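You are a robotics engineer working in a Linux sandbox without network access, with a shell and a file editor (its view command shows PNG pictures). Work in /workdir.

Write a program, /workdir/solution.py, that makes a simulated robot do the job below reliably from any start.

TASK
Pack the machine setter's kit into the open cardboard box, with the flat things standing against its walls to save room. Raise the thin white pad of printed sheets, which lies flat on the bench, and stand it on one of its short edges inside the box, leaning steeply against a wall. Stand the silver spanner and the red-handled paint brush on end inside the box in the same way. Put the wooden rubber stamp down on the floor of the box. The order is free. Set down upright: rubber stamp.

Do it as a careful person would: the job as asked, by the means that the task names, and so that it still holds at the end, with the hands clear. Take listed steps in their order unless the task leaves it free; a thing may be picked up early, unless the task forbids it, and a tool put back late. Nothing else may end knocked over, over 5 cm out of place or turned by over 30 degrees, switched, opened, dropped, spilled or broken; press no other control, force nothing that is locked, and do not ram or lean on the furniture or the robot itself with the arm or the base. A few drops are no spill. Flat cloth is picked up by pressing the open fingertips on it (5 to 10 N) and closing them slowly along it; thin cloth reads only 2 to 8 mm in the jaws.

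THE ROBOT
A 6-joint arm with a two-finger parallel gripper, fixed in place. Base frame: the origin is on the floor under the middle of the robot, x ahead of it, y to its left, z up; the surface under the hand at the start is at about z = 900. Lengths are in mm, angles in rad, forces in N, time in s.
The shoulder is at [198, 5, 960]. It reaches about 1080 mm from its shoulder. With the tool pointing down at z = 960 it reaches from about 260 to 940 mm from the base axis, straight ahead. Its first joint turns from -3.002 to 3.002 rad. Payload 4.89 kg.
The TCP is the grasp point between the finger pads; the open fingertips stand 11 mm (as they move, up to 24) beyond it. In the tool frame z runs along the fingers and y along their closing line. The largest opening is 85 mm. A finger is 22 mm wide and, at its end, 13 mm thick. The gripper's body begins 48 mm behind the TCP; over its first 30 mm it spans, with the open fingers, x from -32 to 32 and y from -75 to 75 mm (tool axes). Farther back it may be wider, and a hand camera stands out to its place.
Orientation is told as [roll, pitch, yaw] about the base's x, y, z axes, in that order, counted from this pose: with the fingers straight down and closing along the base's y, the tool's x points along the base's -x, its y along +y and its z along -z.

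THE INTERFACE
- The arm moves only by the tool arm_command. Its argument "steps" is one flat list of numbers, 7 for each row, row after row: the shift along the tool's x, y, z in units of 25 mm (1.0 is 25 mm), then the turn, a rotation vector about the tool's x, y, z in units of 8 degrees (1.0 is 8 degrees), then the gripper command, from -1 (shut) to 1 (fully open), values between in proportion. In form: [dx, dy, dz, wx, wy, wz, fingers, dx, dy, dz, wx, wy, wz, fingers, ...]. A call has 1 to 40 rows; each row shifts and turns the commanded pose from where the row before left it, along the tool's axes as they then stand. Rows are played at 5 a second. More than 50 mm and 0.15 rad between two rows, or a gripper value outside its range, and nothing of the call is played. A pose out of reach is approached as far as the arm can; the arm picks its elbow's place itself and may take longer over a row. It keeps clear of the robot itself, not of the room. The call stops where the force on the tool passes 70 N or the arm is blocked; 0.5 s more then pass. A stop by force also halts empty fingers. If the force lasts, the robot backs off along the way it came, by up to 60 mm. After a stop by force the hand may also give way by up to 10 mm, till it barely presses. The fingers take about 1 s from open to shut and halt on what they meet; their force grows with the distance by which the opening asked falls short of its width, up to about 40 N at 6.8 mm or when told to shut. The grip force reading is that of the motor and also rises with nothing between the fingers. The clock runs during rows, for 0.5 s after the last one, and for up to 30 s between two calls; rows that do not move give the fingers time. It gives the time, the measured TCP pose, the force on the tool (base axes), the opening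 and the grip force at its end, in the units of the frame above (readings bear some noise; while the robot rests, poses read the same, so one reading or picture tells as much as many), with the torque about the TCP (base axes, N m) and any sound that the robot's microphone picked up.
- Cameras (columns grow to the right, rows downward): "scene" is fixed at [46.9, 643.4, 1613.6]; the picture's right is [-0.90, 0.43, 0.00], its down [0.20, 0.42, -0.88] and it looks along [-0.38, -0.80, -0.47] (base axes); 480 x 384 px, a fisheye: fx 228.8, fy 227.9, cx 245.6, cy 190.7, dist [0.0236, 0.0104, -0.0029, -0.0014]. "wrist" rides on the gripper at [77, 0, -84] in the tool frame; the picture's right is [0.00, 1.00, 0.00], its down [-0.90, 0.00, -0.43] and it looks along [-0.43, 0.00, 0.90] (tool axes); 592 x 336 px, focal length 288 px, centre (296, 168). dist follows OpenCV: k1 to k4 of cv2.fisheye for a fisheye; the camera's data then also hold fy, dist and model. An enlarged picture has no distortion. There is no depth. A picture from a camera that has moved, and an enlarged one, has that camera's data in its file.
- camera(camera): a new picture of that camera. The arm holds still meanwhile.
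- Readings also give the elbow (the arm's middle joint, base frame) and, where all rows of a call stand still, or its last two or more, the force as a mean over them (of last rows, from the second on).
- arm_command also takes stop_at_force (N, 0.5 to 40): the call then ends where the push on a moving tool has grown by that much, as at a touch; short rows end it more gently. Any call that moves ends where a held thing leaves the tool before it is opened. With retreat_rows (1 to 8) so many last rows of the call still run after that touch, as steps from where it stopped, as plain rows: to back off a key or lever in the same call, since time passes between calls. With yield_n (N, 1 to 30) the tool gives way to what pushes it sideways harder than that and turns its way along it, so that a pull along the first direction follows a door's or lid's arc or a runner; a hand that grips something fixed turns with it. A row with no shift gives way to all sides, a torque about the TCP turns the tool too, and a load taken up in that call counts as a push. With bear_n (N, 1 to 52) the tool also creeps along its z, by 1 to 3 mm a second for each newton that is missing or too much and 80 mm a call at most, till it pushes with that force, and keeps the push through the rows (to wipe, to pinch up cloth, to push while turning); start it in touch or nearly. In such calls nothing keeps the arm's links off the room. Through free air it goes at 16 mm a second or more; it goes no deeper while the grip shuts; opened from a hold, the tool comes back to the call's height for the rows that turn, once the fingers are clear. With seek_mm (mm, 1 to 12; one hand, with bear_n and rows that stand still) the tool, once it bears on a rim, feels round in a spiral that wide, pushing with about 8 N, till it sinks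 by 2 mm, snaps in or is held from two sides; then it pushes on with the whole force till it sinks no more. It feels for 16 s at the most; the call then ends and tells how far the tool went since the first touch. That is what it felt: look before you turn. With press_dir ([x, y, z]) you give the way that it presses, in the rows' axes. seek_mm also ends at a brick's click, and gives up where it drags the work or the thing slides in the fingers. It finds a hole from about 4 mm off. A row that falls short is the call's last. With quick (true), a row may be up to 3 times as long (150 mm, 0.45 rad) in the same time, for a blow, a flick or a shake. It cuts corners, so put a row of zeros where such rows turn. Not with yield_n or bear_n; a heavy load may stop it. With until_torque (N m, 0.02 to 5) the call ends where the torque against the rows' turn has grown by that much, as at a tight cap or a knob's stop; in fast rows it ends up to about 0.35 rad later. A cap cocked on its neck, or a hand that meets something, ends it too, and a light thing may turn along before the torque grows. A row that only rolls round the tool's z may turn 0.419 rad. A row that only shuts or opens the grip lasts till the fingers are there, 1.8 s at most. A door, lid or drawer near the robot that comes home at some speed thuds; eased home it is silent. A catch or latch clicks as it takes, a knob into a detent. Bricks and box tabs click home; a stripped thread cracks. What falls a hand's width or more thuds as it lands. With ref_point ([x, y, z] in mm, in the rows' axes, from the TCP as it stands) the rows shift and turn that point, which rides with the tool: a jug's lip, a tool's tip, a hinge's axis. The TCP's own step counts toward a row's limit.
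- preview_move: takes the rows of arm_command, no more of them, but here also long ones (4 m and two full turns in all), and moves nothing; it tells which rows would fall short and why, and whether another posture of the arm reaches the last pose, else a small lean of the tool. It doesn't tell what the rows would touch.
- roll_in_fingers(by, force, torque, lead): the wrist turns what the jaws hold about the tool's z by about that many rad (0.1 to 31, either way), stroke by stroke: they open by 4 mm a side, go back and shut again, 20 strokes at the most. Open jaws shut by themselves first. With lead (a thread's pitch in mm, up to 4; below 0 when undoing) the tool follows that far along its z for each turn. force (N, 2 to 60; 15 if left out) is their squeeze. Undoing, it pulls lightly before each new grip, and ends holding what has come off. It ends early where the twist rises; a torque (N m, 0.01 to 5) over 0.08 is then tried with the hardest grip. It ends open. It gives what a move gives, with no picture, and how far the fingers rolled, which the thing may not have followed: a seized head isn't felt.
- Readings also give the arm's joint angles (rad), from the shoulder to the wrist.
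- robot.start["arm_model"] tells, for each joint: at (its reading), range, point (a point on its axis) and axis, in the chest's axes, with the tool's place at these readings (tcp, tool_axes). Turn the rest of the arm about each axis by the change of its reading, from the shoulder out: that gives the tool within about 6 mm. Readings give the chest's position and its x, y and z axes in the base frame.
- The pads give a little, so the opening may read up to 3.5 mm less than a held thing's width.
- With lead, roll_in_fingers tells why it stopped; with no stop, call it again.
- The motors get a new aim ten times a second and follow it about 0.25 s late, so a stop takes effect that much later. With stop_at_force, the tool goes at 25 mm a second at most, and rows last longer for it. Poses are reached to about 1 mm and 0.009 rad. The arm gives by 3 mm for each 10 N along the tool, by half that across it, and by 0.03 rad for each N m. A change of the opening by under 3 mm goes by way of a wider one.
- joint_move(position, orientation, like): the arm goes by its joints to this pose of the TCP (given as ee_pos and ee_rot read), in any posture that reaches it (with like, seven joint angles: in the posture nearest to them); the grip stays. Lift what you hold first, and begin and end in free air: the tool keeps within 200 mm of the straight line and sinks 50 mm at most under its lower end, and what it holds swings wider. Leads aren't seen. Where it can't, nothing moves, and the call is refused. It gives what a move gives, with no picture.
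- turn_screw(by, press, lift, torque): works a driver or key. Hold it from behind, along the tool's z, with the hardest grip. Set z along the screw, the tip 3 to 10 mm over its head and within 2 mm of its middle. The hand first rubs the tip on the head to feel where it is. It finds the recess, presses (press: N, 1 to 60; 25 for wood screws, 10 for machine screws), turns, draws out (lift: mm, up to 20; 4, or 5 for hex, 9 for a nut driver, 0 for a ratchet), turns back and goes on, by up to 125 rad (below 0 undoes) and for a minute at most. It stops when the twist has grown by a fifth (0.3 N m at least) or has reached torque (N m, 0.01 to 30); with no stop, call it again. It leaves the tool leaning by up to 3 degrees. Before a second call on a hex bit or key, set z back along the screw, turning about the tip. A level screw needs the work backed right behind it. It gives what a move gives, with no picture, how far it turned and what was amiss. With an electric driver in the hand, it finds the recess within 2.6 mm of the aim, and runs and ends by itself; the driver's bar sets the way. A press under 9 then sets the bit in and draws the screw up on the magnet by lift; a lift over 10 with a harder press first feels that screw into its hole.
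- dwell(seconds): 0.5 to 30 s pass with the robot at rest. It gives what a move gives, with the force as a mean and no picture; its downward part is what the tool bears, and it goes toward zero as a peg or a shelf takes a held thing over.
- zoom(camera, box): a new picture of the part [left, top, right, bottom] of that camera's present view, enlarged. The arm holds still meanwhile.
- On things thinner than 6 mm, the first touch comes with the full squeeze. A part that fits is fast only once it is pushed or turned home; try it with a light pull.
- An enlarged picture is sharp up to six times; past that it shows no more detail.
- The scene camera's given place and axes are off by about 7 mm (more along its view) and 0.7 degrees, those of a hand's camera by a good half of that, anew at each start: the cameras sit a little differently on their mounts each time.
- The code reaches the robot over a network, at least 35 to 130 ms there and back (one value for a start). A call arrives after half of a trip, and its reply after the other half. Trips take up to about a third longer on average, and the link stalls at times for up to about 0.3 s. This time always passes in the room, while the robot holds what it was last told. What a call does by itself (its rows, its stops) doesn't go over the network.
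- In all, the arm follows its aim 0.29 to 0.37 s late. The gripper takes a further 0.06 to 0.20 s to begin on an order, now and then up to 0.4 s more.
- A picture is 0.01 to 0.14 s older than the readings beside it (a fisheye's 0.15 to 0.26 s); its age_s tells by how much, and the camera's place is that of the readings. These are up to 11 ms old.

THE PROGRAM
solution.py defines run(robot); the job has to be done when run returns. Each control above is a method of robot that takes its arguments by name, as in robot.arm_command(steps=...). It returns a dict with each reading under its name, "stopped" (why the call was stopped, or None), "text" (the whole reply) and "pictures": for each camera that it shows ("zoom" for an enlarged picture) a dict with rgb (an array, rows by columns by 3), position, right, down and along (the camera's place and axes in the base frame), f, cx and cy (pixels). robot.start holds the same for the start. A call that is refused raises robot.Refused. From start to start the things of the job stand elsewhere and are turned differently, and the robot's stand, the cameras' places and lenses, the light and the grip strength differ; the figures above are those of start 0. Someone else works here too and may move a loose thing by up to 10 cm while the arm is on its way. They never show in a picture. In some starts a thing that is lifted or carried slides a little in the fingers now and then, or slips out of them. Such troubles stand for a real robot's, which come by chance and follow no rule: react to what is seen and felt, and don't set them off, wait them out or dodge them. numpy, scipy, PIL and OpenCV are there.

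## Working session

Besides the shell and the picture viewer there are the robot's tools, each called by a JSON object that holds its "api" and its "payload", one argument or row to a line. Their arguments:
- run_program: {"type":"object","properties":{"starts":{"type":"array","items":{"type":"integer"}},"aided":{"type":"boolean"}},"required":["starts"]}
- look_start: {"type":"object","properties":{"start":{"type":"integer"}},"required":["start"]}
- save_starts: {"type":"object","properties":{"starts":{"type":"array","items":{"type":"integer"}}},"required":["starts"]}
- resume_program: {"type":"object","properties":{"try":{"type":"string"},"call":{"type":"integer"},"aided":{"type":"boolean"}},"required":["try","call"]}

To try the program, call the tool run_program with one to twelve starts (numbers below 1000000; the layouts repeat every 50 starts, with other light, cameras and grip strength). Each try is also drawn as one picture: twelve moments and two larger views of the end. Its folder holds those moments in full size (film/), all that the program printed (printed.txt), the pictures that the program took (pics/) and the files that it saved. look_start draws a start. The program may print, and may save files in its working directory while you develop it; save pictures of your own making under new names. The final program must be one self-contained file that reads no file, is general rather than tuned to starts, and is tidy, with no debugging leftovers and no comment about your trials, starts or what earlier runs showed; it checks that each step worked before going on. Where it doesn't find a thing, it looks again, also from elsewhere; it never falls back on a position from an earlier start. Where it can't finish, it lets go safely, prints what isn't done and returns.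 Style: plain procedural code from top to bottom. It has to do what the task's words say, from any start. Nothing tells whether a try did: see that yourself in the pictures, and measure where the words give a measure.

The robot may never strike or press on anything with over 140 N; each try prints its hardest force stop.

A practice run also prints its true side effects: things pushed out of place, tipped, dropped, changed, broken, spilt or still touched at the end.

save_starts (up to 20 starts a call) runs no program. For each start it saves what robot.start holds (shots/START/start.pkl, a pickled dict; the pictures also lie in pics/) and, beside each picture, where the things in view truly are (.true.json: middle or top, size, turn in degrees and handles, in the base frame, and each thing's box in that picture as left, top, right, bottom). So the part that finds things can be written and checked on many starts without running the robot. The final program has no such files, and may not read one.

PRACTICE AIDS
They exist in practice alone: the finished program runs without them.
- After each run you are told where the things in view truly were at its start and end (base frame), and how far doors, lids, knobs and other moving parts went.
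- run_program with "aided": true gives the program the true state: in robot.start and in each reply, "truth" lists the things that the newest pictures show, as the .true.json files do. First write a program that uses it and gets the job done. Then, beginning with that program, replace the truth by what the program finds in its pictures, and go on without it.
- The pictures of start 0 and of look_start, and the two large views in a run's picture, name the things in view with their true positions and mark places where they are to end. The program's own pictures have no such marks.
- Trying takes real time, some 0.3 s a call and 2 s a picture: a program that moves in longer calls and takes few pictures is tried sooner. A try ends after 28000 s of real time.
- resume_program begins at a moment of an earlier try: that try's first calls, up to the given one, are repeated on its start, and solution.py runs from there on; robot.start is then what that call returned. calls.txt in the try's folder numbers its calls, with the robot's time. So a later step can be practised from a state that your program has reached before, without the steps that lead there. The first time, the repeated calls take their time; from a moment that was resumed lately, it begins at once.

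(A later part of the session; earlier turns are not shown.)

```bash
cd /workdir/src; ls -la; wc -l a_head.py b_pics.py c_find.py c_grip.py c_hbox.py d_1know.py d_2plan.py d_3act.py; python fin.py; wc -l ../solution.py; ls /workdir | tail -30
```

```text
total 776
drwxr-xr-x  2 agent agent   4096 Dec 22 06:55 .
drwxr-xr-x 11 agent agent   4096 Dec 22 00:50 ..
-rw-r--r--  1 agent agent  24450 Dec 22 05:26 a_head.py
-rw-r--r--  1 agent agent  10759 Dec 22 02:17 b_pics.py
-rw-r--r--  1 agent agent  13267 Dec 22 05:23 c_find.py
-rw-r--r--  1 agent agent   8923 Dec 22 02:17 c_grip.py
-rw-r--r--  1 agent agent   5388 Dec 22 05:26 c_hbox.py
-rw-r--r--  1 agent agent 118632 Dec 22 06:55 core.py
-rw-r--r--  1 agent agent  11953 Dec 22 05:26 d_1know.py
-rw-r--r--  1 agent agent  30564 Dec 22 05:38 d_2plan.py
-rw-r--r--  1 agent agent  13328 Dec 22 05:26 d_3act.py
-rw-r--r--  1 agent agent   2862 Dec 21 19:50 dv.py
-rw-r--r--  1 agent agent    301 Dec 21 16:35 ed.py
-rw-r--r--  1 agent agent    543 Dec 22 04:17 ends.py
-rw-r--r--  1 agent agent   1726 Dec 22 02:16 fin.py
-rw-r--r--  1 agent agent    337 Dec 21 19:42 lg.sh
-rw-r--r--  1 agent agent 118651 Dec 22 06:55 lib.py
-rw-r--r--  1 agent agent    234 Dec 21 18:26 mk.sh
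-rw-r--r--  1 agent agent    867 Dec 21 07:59 prep.py
-rw-r--r--  1 agent agent   1233 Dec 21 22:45 prep2.py
-rw-r--r--  1 agent agent   1619 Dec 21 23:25 prep3.py
-rw-r--r--  1 agent agent    881 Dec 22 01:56 q.py
-rw-r--r--  1 agent agent   1237 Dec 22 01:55 q2.py
-rw-r--r--  1 agent agent    171 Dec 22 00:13 res.sh
-rw-r--r--  1 agent agent   1538 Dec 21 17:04 st.py
-rw-r--r--  1 agent agent   2178 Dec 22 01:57 syn.txt
-rw-r--r--  1 agent agent    612 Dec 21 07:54 t.py
-rw-r--r--  1 agent agent    821 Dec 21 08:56 t10.py
-rw-r--r--  1 agent agent   1731 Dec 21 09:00 t11.py
-rw-r--r--  1 agent agent    835 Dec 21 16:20 t12.py
-rw-r--r--  1 agent agent    919 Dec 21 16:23 t13.py
-rw-r--r--  1 agent agent   1032 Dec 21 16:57 t14.py
-rw-r--r--  1 agent agent    645 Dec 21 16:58 t15.py
-rw-r--r--  1 agent agent    709 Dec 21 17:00 t16.py
-rw-r--r--  1 agent agent    544 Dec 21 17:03 t17.py
-rw-r--r--  1 agent agent   1000 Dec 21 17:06 t18.py
-rw-r--r--  1 agent agent    966 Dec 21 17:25 t19.py
-rw-r--r--  1 agent agent   1237 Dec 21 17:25 t20.py
-rw-r--r--  1 agent agent    752 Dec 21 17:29 t21.py
-rw-r--r--  1 agent agent    502 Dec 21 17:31 t22.py
-rw-r--r--  1 agent agent    689 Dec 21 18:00 t23.py
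-rw-r--r--  1 agent agent    704 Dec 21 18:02 t24.py
-rw-r--r--  1 agent agent    867 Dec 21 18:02 t25.py
-rw-r--r--  1 agent agent    912 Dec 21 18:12 t26.py
-rw-r--r--  1 agent agent    978 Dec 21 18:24 t27.py
-rw-r--r--  1 agent agent   1360 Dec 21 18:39 t28.py
-rw-r--r--  1 agent agent   1423 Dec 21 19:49 t29.py
-rw-r--r--  1 agent agent    802 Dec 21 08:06 t3.py
-rw-r--r--  1 agent agent    927 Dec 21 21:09 t30.py
-rw-r--r--  1 agent agent    528 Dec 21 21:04 t31.py
-rw-r--r--  1 agent agent    650 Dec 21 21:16 t32.py
-rw-r--r--  1 agent agent   2291 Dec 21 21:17 t33.py
-rw-r--r--  1 agent agent    896 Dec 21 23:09 t34.py
-rw-r--r--  1 agent agent   1463 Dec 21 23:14 t35.py
-rw-r--r--  1 agent agent   1242 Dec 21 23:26 t36.py
-rw-r--r--  1 agent agent    949 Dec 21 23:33 t37.py
-rw-r--r--  1 agent agent    816 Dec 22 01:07 t38.py
-rw-r--r--  1 agent agent   3656 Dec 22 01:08 t39.py
-rw-r--r--  1 agent agent    336 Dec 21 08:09 t4.py
-rw-r--r--  1 agent agent   1254 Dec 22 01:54 t40.py
-rw-r--r--  1 agent agent    693 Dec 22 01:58 t41.py
-rw-r--r--  1 agent agent    573 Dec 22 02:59 t42.py
-rw-r--r--  1 agent agent    777 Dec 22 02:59 t43.py
-rw-r--r--  1 agent agent   1377 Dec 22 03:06 t44.py
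-rw-r--r--  1 agent agent   2165 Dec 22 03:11 t45.py
-rw-r--r--  1 agent agent    459 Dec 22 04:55 t46.py
-rw-r--r--  1 agent agent    676 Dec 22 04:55 t47.py
-rw-r--r--  1 agent agent   1699 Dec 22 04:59 t48.py
-rw-r--r--  1 agent agent    998 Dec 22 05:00 t49.py
-rw-r--r--  1 agent agent   1099 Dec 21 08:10 t5.py
-rw-r--r--  1 agent agent   1047 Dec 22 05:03 t50.py
-rw-r--r--  1 agent agent    632 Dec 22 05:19 t51.py
-rw-r--r--  1 agent agent    896 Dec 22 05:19 t52.py
-rw-r--r--  1 agent agent    969 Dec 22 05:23 t53.py
-rw-r--r--  1 agent agent    744 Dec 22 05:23 t54.py
-rw-r--r--  1 agent agent    560 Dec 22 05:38 t55.py
-rw-r--r--  1 agent agent    645 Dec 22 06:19 t56.py
-rw-r--r--  1 agent agent   1399 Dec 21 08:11 t6.py
-rw-r--r--  1 agent agent   1278 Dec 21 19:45 t7.py
-rw-r--r--  1 agent agent    383 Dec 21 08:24 t8.py
-rw-r--r--  1 agent agent    733 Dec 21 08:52 t9.py
-rw-r--r--  1 agent agent    997 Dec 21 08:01 v1.py
-rw-r--r--  1 agent agent    615 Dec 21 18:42 v10.py
-rw-r--r--  1 agent agent    890 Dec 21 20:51 v11.py
-rw-r--r--  1 agent agent    669 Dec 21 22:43 v12.py
-rw-r--r--  1 agent agent    957 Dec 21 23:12 v13.py
-rw-r--r--  1 agent agent    797 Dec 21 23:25 v14.py
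-rw-r--r--  1 agent agent   1240 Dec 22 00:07 v15.py
-rw-r--r--  1 agent agent    460 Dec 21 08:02 v2.py
-rw-r--r--  1 agent agent    932 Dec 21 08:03 v3.py
-rw-r--r--  1 agent agent    700 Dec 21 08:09 v4.py
-rw-r--r--  1 agent agent    398 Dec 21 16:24 v5.py
-rw-r--r--  1 agent agent    404 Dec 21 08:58 v6.py
-rw-r--r--  1 agent agent    796 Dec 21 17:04 v7.py
-rw-r--r--  1 agent agent    957 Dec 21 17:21 v8.py
-rw-r--r--  1 agent agent    713 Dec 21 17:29 v9.py
-rw-r--r--  1 agent agent   1387 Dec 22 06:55 x_corner.py
-rw-r--r--  1 agent agent    892 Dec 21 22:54 x_data.py
-rw-r--r--  1 agent agent   4886 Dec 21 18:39 x_dev.py
-rw-r--r--  1 agent agent    856 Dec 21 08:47 x_drift.py
-rw-r--r--  1 agent agent    968 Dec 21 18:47 x_drop.py
-rw-r--r--  1 agent agent   1104 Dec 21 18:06 x_drop0.py
-rw-r--r--  1 agent agent   1218 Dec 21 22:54 x_drop2.py
-rw-r--r--  1 agent agent   1164 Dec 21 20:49 x_hand.py
-rw-r--r--  1 agent agent    983 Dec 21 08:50 x_mast.py
-rw-r--r--  1 agent agent   1200 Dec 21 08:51 x_prev.py
-rw-r--r--  1 agent agent   2503 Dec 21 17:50 x_probe.py
-rw-r--r--  1 agent agent   1291 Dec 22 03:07 x_probe2.py
-rw-r--r--  1 agent agent    601 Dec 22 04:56 x_probe3.py
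-rw-r--r--  1 agent agent   1055 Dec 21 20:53 x_res.py
-rw-r--r--  1 agent agent    252 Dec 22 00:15 x_res2.py
-rw-r--r--  1 agent agent    582 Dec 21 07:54 x_survey.py
   561 a_head.py
   226 b_pics.py
   251 c_find.py
   161 c_grip.py
   100 c_hbox.py
   283 d_1know.py
   581 d_2plan.py
   363 d_3act.py
  2526 total
undefined set()
2505 lines; over 120: 0 max 120
2504 ../solution.py
__pycache__
data
dev
pics
runs
shots
sol_015.py
solution.py
src
start0
tmp.png
tmp1.png
tmp_mast.png
```

```bash
cd /workdir/src; cat a_head.py d_3act.py
```

```text
"""Pack the machine setter's kit into the open cardboard box.

The hand camera surveys the bench, calibrates itself and maps what stands about. The stamp is set on
the floor of the box. Spanner and brush are gripped at a slant, turned on end and leant on a wall.
The pad is too wide for the jaws, so it is slid over the bench's edge, pinched there and leant too.

Lengths are in mm and angles in rad. A pose is a 4 x 4 matrix in the base frame. A thing's frame has
its origin in its middle and x along its length; z points up while it rests as it does on the bench.
"""
from itertools import combinations, islice, product
from types import SimpleNamespace

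import cv2
import numpy as np
from scipy import ndimage
from scipy.optimize import least_squares, minimize
from scipy.spatial import cKDTree
from scipy.spatial.transform import Rotation

EX, EY, EZ = np.eye(3)
DEG = np.pi / 180

# The robot.
TOOL_DOWN = np.diag([-1.0, 1.0, -1.0])
ARM_BASE = np.array([60.0, 0.0, 960.0])
UPPER_ARM, FOREARM, SIDE_STEP, WRIST_LINK, HAND_LENGTH = 425.0, 392.0, 134.0, 100.0, 242.0
JOINT_LOW = np.array([-2.6, -0.6, 0.3, -1.05, 0.35, -3.02])
JOINT_HIGH = np.array([2.6, 1.85, 2.76, 4.65, 2.79, 3.02])
CAMERA_MOUNT = np.array([[0, -0.9027, -0.4303, 77], [1, 0, 0, 0], [0, -0.4303, 0.9027, -85], [0, 0, 0, 1]])
MAST_HEAD = np.array([-63.0, -198.0, 1530.0])
SHUT, OPEN = 0.0, 85.0

# The bench, the box and the kit.
BENCH_Z, FLOOR_Z, RIM_Z = 900.0, 906.0, 1100.0
BOX_HALF = np.array([130.5, 100.5])
RIM_HALF = BOX_HALF + 7
BOX_SKIRT = 28.0
BOX_SHIFT = 38.0
BACK_DEPTH = 440.0
SIZE = {"stamp": (62, 32, 78), "spanner": (174, 30, 9), "brush": (220, 51, 17), "pad": (148, 105, 6)}
KNOB_Z, KNOB_RADIUS = 22.0, 16.0

# How things are held: the end that will stand on the floor, the place of the grip, and a cost.
HOLDS = {"spanner": ((1, -48, 0), (-1, 30, 10)), "brush": ((1, -72, 0), (-1, 35, 10))}
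SLANT = {"spanner": 47, "brush": 42}
BALANCE = {"spanner": (0, -25, 25), "brush": (28, -38, -70)}
LIFT = {"stamp": 32.0, "spanner": 70.0, "brush": 70.0}
ORDER = ("stamp", "brush", "pad", "spanner")
MOST_MOVES = 24
HOVER = 70.0
LEAN, STEEP = 14 * DEG, 66 * DEG
PRESS_GAP, PINCH_GAP, PINCH = 72.0, 44.0, 28 * DEG
PAD_GAP, PAD_FOOT, PAD_TILT = 15.0, 46.0, 15 * DEG

# Pictures are laid out on a plane in cells of this size, and each cell is rated for these traits.
CELL = 1.5
TRAITS = ("seen", "red", "warm", "pale", "busy", "dark", "vivid", "spine", "ink", "shade")

FACE_Z = {"spanner": 4, "brush": 13, "pad": 6}
SURE = {"box": 0.4, "stamp": 0.66, "spanner": 0.56, "brush": 0.55, "pad": 0.55, "held": 0.3, "packed": 0.3,
        "rim": 0.25}
SURE_IN_BOX = {"stamp": 0.6, "spanner": 0.5, "brush": 0.45, "pad": 0.58}

job = SimpleNamespace()


class Setback(Exception):
    """A step did not work; the thing in hand has to be looked for and tackled afresh."""


class Slip(Setback):
    """The fingers have lost what they held."""


# ---------------------------------------------------------------- geometry

def unit(v):
    return v / np.linalg.norm(v, axis=-1, keepdims=True)


def heading(angle):
    return np.array([np.cos(angle), np.sin(angle), 0.0])


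def wrap(angle):
    return (angle + np.pi) % (2 * np.pi) - np.pi


def ramp(value, low, high):
    return np.clip((value - low) / (high - low), 0, 1)


def turn(axis, angle):
    """Rotation matrices about a unit axis, for one angle or many."""
    k = np.cross(np.eye(3), axis)
    angle = np.asarray(angle, float)[..., None, None]
    return np.eye(3) + np.sin(angle) * k + (1 - np.cos(angle)) * (k @ k)


def pose(place, axes=np.eye(3)):
    place = np.asarray(place, float)
    T = np.zeros(np.broadcast_shapes(place.shape[:-1], axes.shape[:-2]) + (4, 4))
    T[..., :3, :3], T[..., :3, 3], T[..., 3, 3] = axes, place, 1
    return T


def flat_pose(x, y, z, yaw):
    return pose([x, y, z], turn(EZ, yaw))


def yaw_of(T):
    return np.arctan2(T[1, 0], T[0, 0])


def shifted(T, by):
    return pose(by) @ T


def placed(T, points):
    """Points given in the frame T, told in the base frame."""
    return np.asarray(points, float) @ np.swapaxes(T[..., :3, :3], -1, -2) + T[..., None, :3, 3]


def within(T, points):
    """Points given in the base frame, told in the frame T."""
    return (np.asarray(points, float) - T[:3, 3]) @ T[:3, :3]


def between(a, b):
    """The distance between the origins of two frames."""
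    return np.linalg.norm(a[:3, 3] - b[:3, 3])


def apart(a, b):
    """How far two poses differ, with a turn counted at 100 mm from its axis."""
    return between(a, b) + 100 * Rotation.from_matrix(a[:3, :3].T @ b[:3, :3]).magnitude()


def tool_axes(z, y):
    z = unit(z)
    y = unit(y - z * (y @ z))
    return np.column_stack([np.cross(y, z), y, z])


def tool_at(point, local, axes):
    """The pose with these axes that puts its point `local` on `point`."""
    return pose(point - axes @ np.asarray(local, float), axes)


def line(stations, step=15.0, swing=0.08):
    """Poses along straight legs through the stations, the first one included."""
    poses = [stations[0][None]]
    for a, b in zip(stations, stations[1:]):
        shift = b[:3, 3] - a[:3, 3]
        spin = Rotation.from_matrix(a[:3, :3].T @ b[:3, :3]).as_rotvec()
        count = int(max(np.linalg.norm(shift) / step, np.linalg.norm(spin) / swing)) + 1
        t = np.linspace(0, 1, count + 1)[1:, None]
        poses.append(pose(a[:3, 3] + t * shift, a[:3, :3] @ Rotation.from_rotvec(t * spin).as_matrix()))
    return np.concatenate(poses)


# ---------------------------------------------------------------- the arm and its room

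def arm_frames(Q):
    """For rows of joint angles: the tool's poses, and the arm's corner points from shoulder to wrist."""
    base = turn(EZ, Q[:, 0])
    upper = base @ turn(EY, Q[:, 1])
    fore = base @ turn(EY, Q[:, 1] + Q[:, 2])
    wrist = base @ turn(EY, Q[:, 1] + Q[:, 2] - Q[:, 3])
    side = base[..., 1]
    shoulder = ARM_BASE + SIDE_STEP * side
    elbow = ARM_BASE + UPPER_ARM * upper[..., 2]
    cuff = elbow + FOREARM * fore[..., 2]
    centre = cuff + SIDE_STEP * side + WRIST_LINK * wrist[..., 0]
    axes = wrist @ turn(EX, np.pi / 2 - Q[:, 4]) @ TOOL_DOWN @ turn(EZ, Q[:, 5])
    corners = [shoulder, elbow + SIDE_STEP * side, elbow, cuff, cuff + SIDE_STEP * side, centre]
    return pose(centre + HAND_LENGTH * axes[..., 2], axes), np.stack(corners, 1)


def joints_for(poses):
    """Joint angles for rows of tool poses, elbow up; None if one of them is out of reach."""
    centre = poses[:, :3, 3] - HAND_LENGTH * poses[:, :3, 2] - ARM_BASE
    radius = np.hypot(centre[:, 0], centre[:, 1])
    if radius.min() < SIDE_STEP + 90:
        return None
    q1 = np.arctan2(centre[:, 1], centre[:, 0]) - np.arcsin(SIDE_STEP / radius)
    axes = turn(EZ, -q1) @ poses[:, :3, :3]
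    q5 = np.arccos(np.clip(axes[:, 1, 2], -1, 1))
    pitch = np.arctan2(-axes[:, 0, 2], -axes[:, 2, 2])
    out = np.sqrt(radius ** 2 - SIDE_STEP ** 2) - WRIST_LINK * np.cos(pitch)
    up = centre[:, 2] + WRIST_LINK * np.sin(pitch)
    bend = (out ** 2 + up ** 2 - UPPER_ARM ** 2 - FOREARM ** 2) / (2 * UPPER_ARM * FOREARM)
    if np.abs(bend).max() > 1:
        return None
    q3 = np.arccos(bend)
    q2 = np.arctan2(out, up) - np.arctan2(FOREARM * np.sin(q3), UPPER_ARM + FOREARM * bend)
    roll = TOOL_DOWN @ turn(EX, q5 - np.pi / 2) @ turn(EY, -pitch) @ axes
    q6 = np.unwrap(np.arctan2(roll[:, 1, 0], roll[:, 0, 0]))
    Q = np.column_stack([q1, q2, q3, q2 + q3 - pitch, q5, q6])
    return Q if np.all((Q > JOINT_LOW) & (Q < JOINT_HIGH)) else None


def tip_z(gap):
    """How far the fingertips stand beyond the TCP at this opening."""
    return np.sqrt(57.5 ** 2 - (gap / 2 - 5.5) ** 2) - 33.3


def finger_balls(gap):
    return np.array([(x, side * (gap / 2 + 6.5), tip_z(gap) - back, 7)
                     for x, side, back in product((-4.5, 4.5), (-1, 1), (7, 19, 32))])


def hand_balls(gap):
    """Balls (x, y, z, radius) in the tool frame that fill the hand behind its fingers."""
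    balls = [(0, 0, -110, 42), (0, 0, -140, 42), (0, 0, -180, 44), (0, 0, -220, 48), (0, 0, -255, 50),
             (82, 0, -97, 22), (55, 0, -115, 12)]
    for side in (-1, 1):
        balls += [(0, side * 63, z, 13) for z in (-44, -58, -72, -86)]
        balls += [(0, side * (gap / 2 + 20), tip_z(gap) - 50, 12), (0, side * 20, -80, 32),
                  (0, side * (gap / 2 + 5), tip_z(gap) - 54, 19)]
    return np.array(balls, float)


def half_width(name, x):
    """Half the width of a flat thing at x along its length."""
    if name == "pad":
        return SIZE["pad"][1] / 2 + 0 * x
    if name == "spanner":
        return np.interp(x, [-87, -84, -80, -76.5, -72, -66, 40, 59, 65, 73, 80, 87],
                         [0, 7, 10, 10.5, 9.5, 6.3, 6.3, 8, 12.5, 14.5, 13, 7])
    return np.interp(x, [-110, -105, -96, -82, -62, -38, -27, -8, 14, 52, 110],
                     [0, 8, 12.5, 14.8, 12.8, 9.5, 11, 19, 24.5, 24.5, 25.5])


def thing_balls(name):
    """Balls (x, y, z, radius) in a thing's own frame that fill it."""
    length, _, height = SIZE[name]
    if name == "stamp":
        base = [(x, y, -29, 10) for x in (-22, -7, 7, 22) for y in (-6.5, 6.5)]
        return np.array(base + [(0, 0, -8, 10), (0, 0, 6, 11), (0, 0, KNOB_Z, KNOB_RADIUS)], float)
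    radius = height / 2
    balls = []
    for x in np.linspace(radius - length / 2, length / 2 - radius, 13):
        half = max(half_width(name, x) - radius, 0)
        balls += [(x, y, 0, radius) for y in np.linspace(-half, half, int(half / 8) + 2)]
    return np.array(balls)


def moved_balls(T, balls):
    return np.column_stack([placed(T, balls[:, :3]), balls[:, 3]])


def outside(*overshoots):
    """Signed distance from a block, given how far a point lies beyond each of its faces."""
    overshoots = np.array(np.broadcast_arrays(*overshoots))
    return np.linalg.norm(np.maximum(overshoots, 0), axis=0) + np.minimum(overshoots.max(0), 0)


def from_bench(points):
    """Distance from the bench and from the handles on its front."""
    depth, z = within(job.bench, points)[..., 0], points[..., 2]
    return np.minimum(outside(-depth, z - BENCH_Z), outside(-depth - 30, z - BENCH_Z + 45))


def from_mast(points):
    """Distance from the mast behind the arm and from the housing on top of it."""
    offset = points - MAST_HEAD
    return np.minimum(np.linalg.norm(offset[..., :2], axis=-1) - 20, np.linalg.norm(offset, axis=-1) - 118)


def from_box(points):
    """Distance from the box's walls with their turned-down flaps."""
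    beyond = np.abs(within(job.box, points)[..., :2]) - BOX_HALF
    skirt = np.interp(points[..., 2:], [RIM_Z - 100, RIM_Z], [BOX_SKIRT, 8])
    return outside(-np.max(beyond, -1), outside(*np.moveaxis(beyond - skirt, -1, 0)), points[..., 2] - RIM_Z)


def from_others(points, but):
    """Distance from the mapped clutter, the unmapped back of the bench and the kit but one thing."""
    depth, along = np.moveaxis(within(job.bench, points)[..., :2], -1, 0)
    distance = BACK_DEPTH - depth
    for name, T in job.things.items():
        there = within(job.bench, T[:3, 3])
        nook = np.minimum(there[0] + 130 - depth, 220 - np.abs(along - there[1]))
        distance = np.maximum(distance, np.minimum(nook, 1250 - points[..., 2]))
    distance = np.minimum(distance, job.clutter.query(points, distance_upper_bound=110)[0])
    for name, T in job.things.items():
        if name != but:
            balls = moved_balls(T, thing_balls(name))
            gaps, nearest = cKDTree(balls[:, :3]).query(points)
            distance = np.minimum(distance, gaps - balls[nearest, 3])
    return distance


def link_balls(corners):
    """The middles and radii of balls that fill the arm's links, for rows of its corner points."""
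    shoulder, outer, elbow, cuff, wrist, centre = np.moveaxis(corners, 1, 0)
    side = (outer - elbow) / SIDE_STEP
    under = np.cross(side, unit(outer - shoulder))
    ridges = [out * side + down * under for out, down in ((56, 42), (14, 49), (-30, 47))]
    links = [(shoulder, outer, 10, 54, 54), (outer, elbow, 4, 60, 60), (elbow, cuff, 10, 58, 48),
             (cuff, wrist, 4, 61, 44), (wrist + 0.24 * (wrist - centre), centre, 4, 46, 45)]
    links += [((2 * shoulder + outer) / 3 + ridge, outer + ridge, 10, 32, 32) for ridge in ridges]
    return (np.concatenate([np.linspace(a, b, count, axis=1) for a, b, count, *_ in links], 1),
            np.concatenate([np.linspace(first, last, count) for *_, count, first, last in links]))


def room_at(Q, gap, name=None, grip=None, touching=False):
    """Least free space about the arm for each row of joint angles.

    name is the thing being worked on and grip its pose in the tool, if it moves with the hand.
    With touching, the fingers and that thing are meant to come close to the bench and the box.
    """
    poses, corners = arm_frames(Q)
    links, link_radii = link_balls(corners)
    tips = finger_balls(gap)
    if grip is not None:
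        tips = np.vstack([tips, moved_balls(grip, thing_balls(name))])
    balls = np.vstack([tips, hand_balls(gap)])
    points = np.concatenate([placed(poses, balls[:, :3]), links], 1)
    fixed = np.minimum(from_bench(points), from_box(points))
    if touching:
        fixed[:, :len(tips)] = np.inf
    room = np.min([fixed, from_mast(points), from_others(points, name)], 0) - np.concatenate([balls[:, 3], link_radii])
    front = np.nonzero(balls[:, 2] > -150)[0]
    from_links = np.linalg.norm(points[:, front, None] - links[:, None, :24], axis=-1).min(-1)
    return np.minimum(room.min(1), (from_links - balls[front, 3] - 55).min(1))


def room_along(stations, gap, name=None, grip=None, touching=False):
    """Least free space on straight legs through the stations; minus infinity if out of reach."""
    Q = joints_for(line(stations))
    return -np.inf if Q is None else room_at(Q, gap, name, grip, touching).min()


def best_plan(plans, least=3.0, enough=22.0):
    """Of (cost, legs, plan) the plan with the best balance of cost and room, or None.

    legs holds the arguments of room_along for each stretch that has to be free.
    """
    best, best_worth = None, -np.inf
    for cost, legs, plan in sorted(plans, key=lambda entry: entry[0]):
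        if enough - cost <= best_worth:
            break
        room = enough
        for leg in legs:
            room = min(room, room_along(*leg))
            if room < least or room - cost <= best_worth:
                break
        else:
            best, best_worth = plan, room - cost
    return best


# ---------------------------------------------------------------- moving

def note(reply):
    axes = Rotation.from_euler("xyz", reply["ee_rot"]).as_matrix() @ TOOL_DOWN
    job.tool = pose(reply["ee_pos"], axes)
    job.joints = np.delete(np.array(reply["joint angles"], float), 2)
    job.width = reply["grip_width"]
    job.reply = reply


def play(poses, gaps=None, **options):
    """Send one row for each pose; returns why the arm stopped early, or None."""
    gaps = [job.gap] * len(poses) if gaps is None else gaps
< truncated lines 368-526 >
... [0.3, 0.6, 0.6, 0.8, 0.5, 0.3]
        pairs.append(start + np.clip(shares, 0, 1) * (end - start) + bulge)
    routes = [[start, *np.linspace(*pair, 3), end] for pair in np.clip(pairs, JOINT_LOW, JOINT_HIGH)]
    routes += low_routes(start, end) if job.held else []
    for distance in (22, 12, 4):
        route = first_clear(np.array(routes), distance)
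        if route is not None:
            return joint_path(improved(route, distance) if job.held else route)
    return None


def path_poses(path, goal):
    return np.concatenate([line([job.aim, *arm_frames(path[1:])[0]], 45, 0.14)[1:], [goal]])


def step_clear():
    """Creep up or toward the front of the bench, wherever there is more room; tells whether that worked."""
    goals = [shifted(job.aim, up * EZ - out * job.bench[:3, 0]) for out, up in ((0, 60), (80, 0), (80, -40))]
    goal = max(goals, key=lambda T: room_along([job.aim, T], *load()) + room_along([T], *load()) / 4)
    return joints_for(goal[None]) is not None and not creep(goal, force=8)


def travel(goal):
    """Go to a tool pose through free air, stepping clear first if there is no way from here."""
    if joints_for(goal[None]) is None:
        raise Setback("a place is out of the arm's reach")
    if between(job.aim, job.tool) > 2:
        job.aim = job.tool
    for _ in range(5):
        path = route_to(goal)
        if path is None and not step_clear():
            break
        if path is not None and (stopped := play(path_poses(path, goal))) != "out of reach":
            return check_move(stopped)
        check_hold()
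    raise Setback("there is no free way for the arm")


# ---------------------------------------------------------------- handling

def touch_down(goal, level):
    """Bring the fingertips down on a surface; tells how far over the expected level they came to rest."""
    if not creep(shifted(goal, 4 * EZ)):
        feel_down(9)
    log("touch", lowest_tip(job.tool, job.width) - level)
    return lowest_tip(job.tool, job.width) - level


def rise(by):
    """Go straight up by as much of this as the arm can."""
    tops = [shifted(job.aim, height * EZ) for height in np.linspace(by, by / 4, 4)]
    for top in [top for top in tops if joints_for(top[None]) is not None][:1] * 2:
        if play(line([job.aim, top], 15)[1:]) is None:
            break
    check_hold()


def hover(name, way_for, gap):
    """Bring the tool to the start of a way that depends on a thing's pose; tells whether that is still there."""
    job.gap = gap
    travel(way_for(job.things[name])[0])
    if in_box(job.things[name]):
        return True
    if not look_again(name):
        return False
    over = way_for(job.things[name])[0]
    (go if apart(over, job.aim) < 40 else travel)(over)
    return True


def under_fingers(name):
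    """Whether a thing lies where the fingertips expect it; a place that was in doubt before has been seen to."""
    last = job.things[name]
    T = spot(name, [snap()], last, (60, 60), 0.08, 0.7)
    if bad_luck(job.tool) or T is not None and between(T, last) < 16 and abs(T[:3, 0] @ last[:3, 0]) > 0.98:
        return True
    job.failed.append(job.tool)
    return False


def slide(name, plan):
    """Slide a flat thing along the bench under the fingertips."""
    if not hover(name, lambda T: approach(T, plan.press), plan.gap):
        return
    start = job.things[name]
    high = touch_down(start @ plan.press, lowest_tip(start @ plan.press, plan.gap))
    if (-7 if name == "spanner" else -3) < high < 14 and under_fingers(name):
        play([job.aim] * 4, bear_n=12, press_dir=list(-job.aim[2, :3]))
        poses = line([start] + plan.way[1:], 10, 0.05)[1:] @ plan.press
        for part in np.array_split(poses, len(poses) // 40 + 1):
            part[:, 2, 3] = job.aim[2, 3]
            if play(part, bear_n=12, press_dir=list(-job.aim[2, :3])):
                break
        job.things[name] = job.tool @ np.linalg.inv(plan.press)
    rise(12)
    rise(120)
    look_again(name)


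def draw(name, way):
    """Draw a thing along the floor of the box under the fingertips, with a light touch."""
    job.gap = SHUT
    travel(shifted(way[0], 225 * EZ))
    job.failed.append(way[0])
    if -9 < touch_down(way[0], lowest_tip(way[0], SHUT)) < 20:
        end = shifted(way[1], job.aim[:3, 3] - way[0][:3, 3])
        play(line([job.aim, job.aim, end], 3)[1:], bear_n=3, press_dir=list(-job.aim[2, :3]))
    rise(225)
    search(name)


def push(name, way):
    """Give a thing a sideways push with the shut fingers."""
    job.gap = SHUT
    travel(shifted(way[0], 225 * EZ))
    if not creep(way[0], force=3):
        creep(way[1], force=4, step=3)
        go(way[0], step=10)
    else:
        job.failed.append(way[0])
    rise(225)
    search(name)


def shift_box(way):
    """Slide the box under the fingertips, which press on its floor."""
    job.gap, job.box_shifted = 40, True
    travel(way[0])
    if abs(touch_down(way[1], FLOOR_Z)) < 5:
        play([job.aim] * 4, bear_n=12)
        play(line([job.aim, shifted(job.aim, way[2][:3, 3] - way[1][:3, 3])], 4)[1:], bear_n=12)
    rise(225)
    find_box()


def hold(name, grip):
    job.held, job.held_width, job.grip, job.first_grip = name, job.width, grip, grip
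    job.packed.discard(name)
    log("held", name)


def take(name, grasp):
    """Grip the stamp, the spanner or the brush and lift it; tells whether it is in the hand."""
    gap, width = open_for(name, grasp, in_box(job.things[name])), grip_width(name, grasp)
    if not hover(name, lambda T: approach(T, grasp), gap):
        return False
    T = job.things[name]
    way, ground = approach(T, grasp), ground_under(T)
    if len(way) > 2 and creep(way[1]):
        there = False
    elif name == "stamp" or lowest_tip(way[-1], gap) > ground + 4:
        there = not creep(way[-1]) or apart(job.tool, way[-1]) < 6
    else:
        high = touch_down(way[-1], ground)
        there, T = high < 8, shifted(T, high * (high > 3) * EZ)
        past_edge, stretch = -high * (high < -3), (tip_z(gap) - tip_z(width)) * job.aim[2, 2]
        go(shifted(job.aim, (0.7 + past_edge + stretch) * EZ))
    if there:
        set_gap(SHUT, 8)
        log("shut", job.width, width)
    if not there or abs(job.width - width) > 6:
        log("miss", there, job.tool[2, 3] - way[-1][2, 3], job.reply["ft_force"])
        job.failed.append(way[-1])
        set_gap(gap)
        go(*[tool for tool in way[::-1] if tool[2, 3] > job.aim[2, 3] + 3] or way[:1], step=12)
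        look_again(name)
        return False
    hold(name, np.linalg.inv(job.tool) @ T)
    go(way[1] if len(way) > 2 else shifted(job.aim, 15 * EZ), step=5)
    go(way[0] if len(way) > 2 else shifted(way[-1], LIFT[name] * EZ), step=12)
    return True


def pinch(plan):
    """Pinch the pad's overhanging end and lift it; tells whether it is in the hand."""
    if not hover("pad", lambda _: plan.way, PINCH_GAP):
        return False
    blocked = creep(plan.way[1], plan.way[2], force=6)
    if not blocked:
        go(*plan.way[3:], step=6)
        set_gap(SHUT, 4)
        log("shut", job.width, 6)
    if blocked or abs(job.width - SIZE["pad"][2]) > 3:
        job.failed.append(plan.way[2])
        set_gap(PINCH_GAP, 6)
        go(*plan.way[:2][::-1] if blocked else plan.way[::-1], step=10)
        search("pad")
        return False
    hold("pad", plan.grip)
    job.pinch = plan
    go(*plan.lift[1:], step=10)
    return True


def set_down(name):
    """Put the held thing back on the bench; if it has pivoted in the fingers, the bench turns it back."""
    if name == "pad":
        travel(job.pinch.lift[-1])
        go(*job.pinch.lift[::-1], step=10)
        let_go(job.things[name], PINCH_GAP)
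        go(*job.pinch.way[::-1], step=8)
        return
    plan = plan_set_down(name, job.first_grip) or plan_set_down(name, job.first_grip, False)
    if plan is None:
        raise Setback(f"the bench has no room for the {name}")
    travel(shifted(plan.low, 1.5 * LIFT[name] * EZ))
    if not creep(shifted(plan.low, 8 * EZ), force=3 if name == "stamp" else 8):
        feel_down(25, 2.0 if name == "stamp" else 4.0)
    if name != "stamp":
        go(shifted(job.aim, 0.7 * EZ))
    let_go(plan.rest, plan.gap, 6)
    rise(HOVER)


def let_go(rest, gap, pace=3.0):
    job.things[job.held], job.held = rest, None
    set_gap(gap, pace)


def check_grip(view, doubt=1):
    """See how the spanner or the brush now sits in the fingers; tells whether it has moved there."""
    likeness, grip = grip_seen(view, doubt)
    log("grip", likeness, job.dbg, apart(grip, job.grip), view)
    moved = likeness > SURE["held"] and apart(grip, job.grip) > 7 * doubt
    if moved:
        job.grip = grip
    return moved


def line_up(name):
    """Carry the held thing to the mouth of the box; returns the plan and pictures that show the rim."""
    for first in (True, False):
        plan = plan_place(name, job.grip, 10) or plan_place(name, job.grip, 3)
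        if plan is None:
            raise Setback(f"the box has no room for the {name}")
        travel(plan.way[0])
        views = [snap()]
        log("over", views[0])
        if name not in SLANT:
            return plan, views
        if not (first and check_grip(views[0])):
            creep(shifted(plan.way[0], -100 * EZ), force=3)
            return plan, views + [snap()]


def lower(name, plan, view):
    """Lower the held thing to the floor of the box; tells whether it stands there as planned."""
    low = plan.way[-1]
    if name in SLANT and check_grip(view, 2):
        return False
    touched = creep(*plan.way[1:-1], shifted(low, 8 * EZ), force=3) or feel_down(22, 2.0)
    high = job.tool[2, 3] - low[2, 3]
    log("floor", touched, high)
    if not touched or high > 30:
        return False
    if name in SLANT:
        job.grip = job.grip @ pose(-high * (job.tool @ job.grip)[2, 0] * EX)
        check_grip(snap(), 2)
        length = (job.tool @ job.grip)[:3, 0]
        return abs(np.sign(length[2]) * length @ plan.out - np.sin(LEAN)) < 0.13
    return True


def put_in(name):
    """Carry the held thing into the box and leave it there."""
    if name in SLANT:
        check_grip(snap())
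    for _ in range(4):
        plan, views = line_up(name)
        in_place = box_in_place(views)
        if in_place and lower(name, plan, views[-1]):
            break
        go(*[T for T in plan.way[::-1] if T[2, 3] > job.aim[2, 3]], step=12)
        if not in_place:
            find_box()
    else:
        raise Setback(f"the {name} did not come to stand on the floor of the box")
    job.packed.add(name)
    if name == "stamp":
        let_go(plan.rest, 55)
        go(plan.way[0])
    elif name == "pad":
        foot = job.tool[:3, 3] + job.tool[:3, 2] * (FLOOR_Z + 1 - job.tool[2, 3]) / job.tool[2, 2]
        foot[2] = FLOOR_Z
        let_go(plan.rest, PAD_GAP)
        poses = tip_over(foot, plan.out, plan.side)
        go(*poses[1:-1], step=5)
        go(poses[-1])
    else:
        let_go(plan.rest, plan.gap)
        go(shifted(job.aim, plan.away[1][:3, 3] - plan.away[0][:3, 3]), step=10)
        go(plan.away[2])
    check_box()


def make_room(name):
    """Take another thing out of the box again, or slide the box, if that lets the hand get at this one."""
    boxed = in_box(job.things[name])
    if (boxed or not box_has_room(name)) and (unpack := plan_unpack(name)) is not None:
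        log("move", unpack[0], "unpack")
        if take(*unpack):
            set_down(unpack[0])
    elif name != "pad" and not boxed and not job.box_shifted and (way := plan_box_shift(name)) is not None:
        log("move", "box", "shift")
        shift_box(way)
    else:
        if not boxed:
            map_bench(fresh_views())
        job.lost.add(name)
        raise Setback(f"the hand has no room to take the {name}")


def advance(name):
    """Make one move toward getting a thing into the box."""
    kind, plan = next_move(name) or (None, None)
    log("move", name, kind)
    if kind == "slide":
        slide(name, plan)
    elif kind == "draw":
        draw(name, plan)
    elif kind == "push":
        push(name, plan)
    elif kind == "shift":
        if take(name, plan):
            set_down(name)
    elif kind == "take":
        if take(name, plan):
            put_in(name)
    elif kind == "pinch":
        if pinch(plan):
            put_in(name)
    elif stands_well(name, job.things[name]):
        job.packed.add(name)
    else:
        make_room(name)


def free_hand():
    """After a setback: raise the hand and set down what it still holds, if need be right below."""
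    for _ in range(3):
        try:
            rise(60 if job.held else 100)
            return set_down(job.held) if job.held else None
        except Setback:
            log("setback", "free", traceback.format_exc()[-80:].strip())
            continue
    if job.held:
        name, middle = job.held, (job.tool @ job.grip)[:3, 3]
        if play(line([job.aim, shifted(job.aim, (BENCH_Z - middle[2]) * EZ)], 5)[1:], stop_at_force=3):
            let_go(job.tool @ job.grip, job.width + 14)
            job.lost.add(name)
            rise(150)


def pack_all():
    """Work on the things in their order; first on those that lie in the box, last on those that gave trouble."""
    moves, setbacks, troubles = dict.fromkeys(ORDER, 0), dict.fromkeys(ORDER, 0), {}
    while not job.held:
        todo = [name for name in ORDER if name not in job.packed and moves[name] < MOST_MOVES and setbacks[name] < 4]
        strays = [name for name in todo if name in boxed_things()]
        if strays:
            name = min(strays, key=lambda name: (setbacks[name], moves[name] // 4, -job.things[name][2, 3]))
        elif todo:
            name = min(todo, key=setbacks.get)
        else:
            break
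        moves[name] += 1
        try:
            if "box" in job.lost:
                find_box()
            elif name in job.lost:
                search(name)
            else:
                advance(name)
        except Setback as setback:
            log("setback", name, str(setback))
            troubles[name] = setback
            setbacks[name] += not isinstance(setback, Slip)
            free_hand()
    return troubles


def run(robot):
    vars(job).update(robot=robot, camera_fix=np.eye(4), calibrated=False, cast=0, gap=OPEN, held=None, things={},
                     packed=set(), lost=set(), failed=[], fits={}, pad_place=None, box_shifted=False,
                     dice=np.random.default_rng(1))
    note(robot.start)
    job.aim = job.tool
    try:
        survey()
        job.lost = set(SIZE) - set(job.things)
        find_box()
        troubles = pack_all()
    except (Setback, robot.Refused) as setback:
        troubles = dict.fromkeys(ORDER, setback)
    for name in ORDER:
        if name not in job.packed:
            print(f"Not done: the {name} is not packed ({troubles.get(name, 'no move got it there')}).")
    log("END", job.packed)
```

```bash
cd /workdir/src; sed -n 362,530p a_head.py
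```

```text
    job.reply = reply


def play(poses, gaps=None, **options):
    """Send one row for each pose; returns why the arm stopped early, or None."""
    gaps = [job.gap] * len(poses) if gaps is None else gaps
    for first in range(0, len(poses), 40):
        steps = []
        for T, job.gap in zip(poses[first:first + 40], gaps[first:first + 40]):
            change = np.linalg.inv(job.aim) @ T
            spin = Rotation.from_matrix(change[:3, :3]).as_rotvec()
            steps += [*(change[:3, 3] / 25), *(spin / (8 * DEG)), np.clip(2 * job.gap / OPEN - 1, -1, 1)]
            job.aim = T
        try:
            reply = job.robot.arm_command(steps=[float(value) for value in steps], **options)
        except job.robot.Refused as refusal:
            job.aim = job.tool
            raise Setback(f"a move was refused: {refusal}") from None
        note(reply)
        stopped = reply["stopped"] or ("out of reach" if "out of reach" in reply["text"] else None)
        if stopped or "bear_n" in options or between(job.aim, job.tool) > 12:
            job.aim = job.tool
        if stopped:
            return stopped
    return None


def check_hold():
    """If the fingers have lost what they held, note over which place that was."""
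    if job.held and job.width < 0.4 * job.held_width:
        name, job.held = job.held, None
        job.things[name] = flat_pose(*(job.tool @ job.grip)[:2, 3], BENCH_Z + SIZE[name][2] / 2, 0)
        job.lost.add(name)
        raise Slip(f"the {name} slipped out of the fingers")


def check_move(stopped):
    """Give up a step in which the arm ran into something; that may have been the box, in a new place."""
    check_hold()
    if stopped:
        job.lost.add("box")
        raise Setback(f"the arm was stopped: {stopped}")


def go(*stations, step=25.0):
    """Move straight through the stations, by `step` mm a row."""
    check_move(play(line([job.aim, *stations], step, min(0.12, step / 200))[1:]))


def set_gap(gap, pace=17.0):
    """Open or shut the fingers by `pace` mm a row."""
    gaps = np.linspace(job.width, gap, int(abs(gap - job.width) / pace) + 2)[1:].tolist() + [gap] * 3
    play([job.aim] * len(gaps), gaps)


def creep(*stations, force=4.0, step=5.0):
    """Move slowly through the stations till something is touched; tells whether that happened."""
    stopped = play(line([job.aim, *stations], step)[1:], stop_at_force=force)
    check_hold()
    return stopped is not None


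def feel_down(limit, force=2.5):
    """Sink very slowly by up to `limit` mm; tells whether something was touched."""
    return creep(shifted(job.aim, -limit * EZ), force=force, step=1.0)


def rows_between(tools):
    """How many rows it takes to get from each of these tool poses to the next."""
    change = np.diff(tools, axis=-3)
    shift, spin = np.linalg.norm(change[..., :3, 3], axis=-1), np.linalg.norm(change[..., :3, :3], axis=(-2, -1))
    return np.maximum(shift / 32, spin / 0.17)


def joint_path(corners):
    """Joint angles along straight legs in joint space, close enough together to be rows."""
    path = [corners[0][None]]
    for a, b in zip(corners, corners[1:]):
        path.append(np.linspace(a, b, int(8 * rows_between(arm_frames(np.linspace(a, b, 9))[0]).max()) + 2)[1:])
    return np.concatenate(path)


def load():
    """The hand's opening, and what it holds and how."""
    return job.width, job.held, job.grip if job.held else None


def clear_path(path, distance):
    """Whether the arm keeps its distance from everything along a path; it may be closer at the ends."""
    way = np.cumsum(np.linalg.norm(np.diff(path, axis=0, prepend=path[:1]), axis=1))
    first, last = room_at(path[[0, -1]], *load()) - 2
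    margin = np.minimum(np.minimum(first + 40 * way, last + 40 * (way[-1] - way)), distance)
    return all(np.all(room_at(path[::every], *load()) >= margin[::every]) for every in (5, 1))


def low_routes(start, end):
    """Routes that carry a thing low along the bench, turn it there and raise it last."""
    ends = arm_frames(np.array([start, end]))[0]
    middles = (ends @ job.grip)[:, :3, 3]
    first, last = within(job.bench, middles)[:, 1]
    for share, depth, higher, halfway in product((0, 0.25, 0.45, 0.6, 0.75), (130, 190, 250), (0, 50), (0.2, 0.5)):
        place = placed(job.bench, [[depth, first + share * (last - first), 0]])[0]
        heights = np.interp([0, halfway, 1], [0, 1], middles[:, 2]) + [higher, 0, 0]
        corners = []
        for k, height in zip((0, 1, 1), heights):
            swing = np.diff([np.arctan2(*(point - ARM_BASE)[1::-1]) for point in (middles[k], place)])[0]
            corners.append(joints_for(flat_pose(*place[:2], height, swing) @ shifted(ends[k], -middles[k])[None]))
        if all(corner is not None for corner in corners):
            yield [start, *np.concatenate(corners), end]


def beyond_box(points):
    """How far points lie outside the box's walls, as seen from above."""
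    return (np.abs(within(job.box, points)[..., :2]) - BOX_HALF).max(-1)


def harm_of_fall(points):
    """How bad it would be to lose a thing at these points: high up, near an edge of the bench, or over clutter."""
    depth, along, height = np.moveaxis(within(job.bench, points), -1, 0)
    from_edge = np.min([depth, along - job.bench_ends[0], job.bench_ends[1] - along], 0)
    off_edge = 12 * np.exp(np.minimum(-3 * from_edge / np.maximum(height, 30), 0.7))
    far_back = np.interp(depth + height / 6, [260, 380], [0, 3])
    from_tall = job.clutter.query(points * [1, 1, 0] + (BENCH_Z + 80) * EZ, distance_upper_bound=120)[0]
    beside = np.interp(beyond_box(points), [-40, 0], [0, 1])
    return 2 * (height / 300) ** 2 + beside * (off_edge + far_back + np.interp(from_tall, [30, 120], [3, 0]))


def route_costs(routes):
    """How long routes take; a stretch counts more where it passes low by the box, or where a fall would do harm."""
    Q = np.linspace(routes[:, :-1], routes[:, 1:], 6, axis=2)
    tools = arm_frames(Q.reshape(-1, 6))[0].reshape(*Q.shape[:3], 4, 4)
    points = (tools @ job.grip if job.held else tools)[..., :3, 3]
    points = (points[:, :, 1:] + points[:, :, :-1]) / 2
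    by_box = np.interp(beyond_box(points), [40, 150], [1.5, 0]) * ramp(points[..., 2], RIM_Z + 60, RIM_Z)
    weights = 0.3 + by_box + (harm_of_fall(points) if job.held else 0)
    return (weights.sum(2) * rows_between(tools).max(2)).sum(1)


def first_clear(routes, distance):
    """The cheapest of these routes on which the arm keeps its distance, or None."""
    routes = routes[np.argsort(route_costs(routes))]
    return next((route for route in routes if clear_path(joint_path(route), distance)), None)


def improved(route, distance):
    """A cheaper route than this one, found by shifting its corners at random."""
    for spread in np.geomspace(0.3, 0.05, 24):
        routes = np.repeat(route[None], 60, 0)
        moved = (job.dice.uniform(size=(60, 3, 6)) < 0.6) & (job.dice.uniform(size=(60, 3, 1)) < 0.5)
        routes[:, 1:-1] = np.clip(route[1:-1] + job.dice.normal(0, spread, moved.shape) * moved, JOINT_LOW, JOINT_HIGH)
        cheaper = routes[route_costs(routes) < route_costs(route[None])]
        better = first_clear(np.concatenate([cheaper, [route]]), distance)
        route = route if better is None else better
    return route


def route_to(goal):
    """A free path in joint space to a tool pose, direct or by way of other postures; None if there is none."""
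    start, end = job.joints, joints_for(goal[None])[0]
    pairs = [np.linspace(start, end, 4)[1:3]]
    for tuck, rise_by, first, last in product((0.4, 0.7, 1.0), (-0.5, -0.25, 0, 0.25), (0, 0.15), (0.85, 1)):
        pairs.append(start + np.outer((first, last), end - start) + [0, -tuck, tuck - rise_by, -rise_by, 0, 0])
    for spread in np.linspace(0.05, 0.7, 500):
        shares = np.sort(job.dice.uniform(0, 1, (2, 1)), 0) + job.dice.normal(0, spread / 2, (2, 6))
        bulge = job.dice.normal(0, spread, (job.dice.integers(1, 3), 6)) * [0.3, 0.6, 0.6, 0.8, 0.5, 0.3]
        pairs.append(start + np.clip(shares, 0, 1) * (end - start) + bulge)
    routes = [[start, *np.linspace(*pair, 3), end] for pair in np.clip(pairs, JOINT_LOW, JOINT_HIGH)]
    routes += low_routes(start, end) if job.held else []
    for distance in (22, 12, 4):
```

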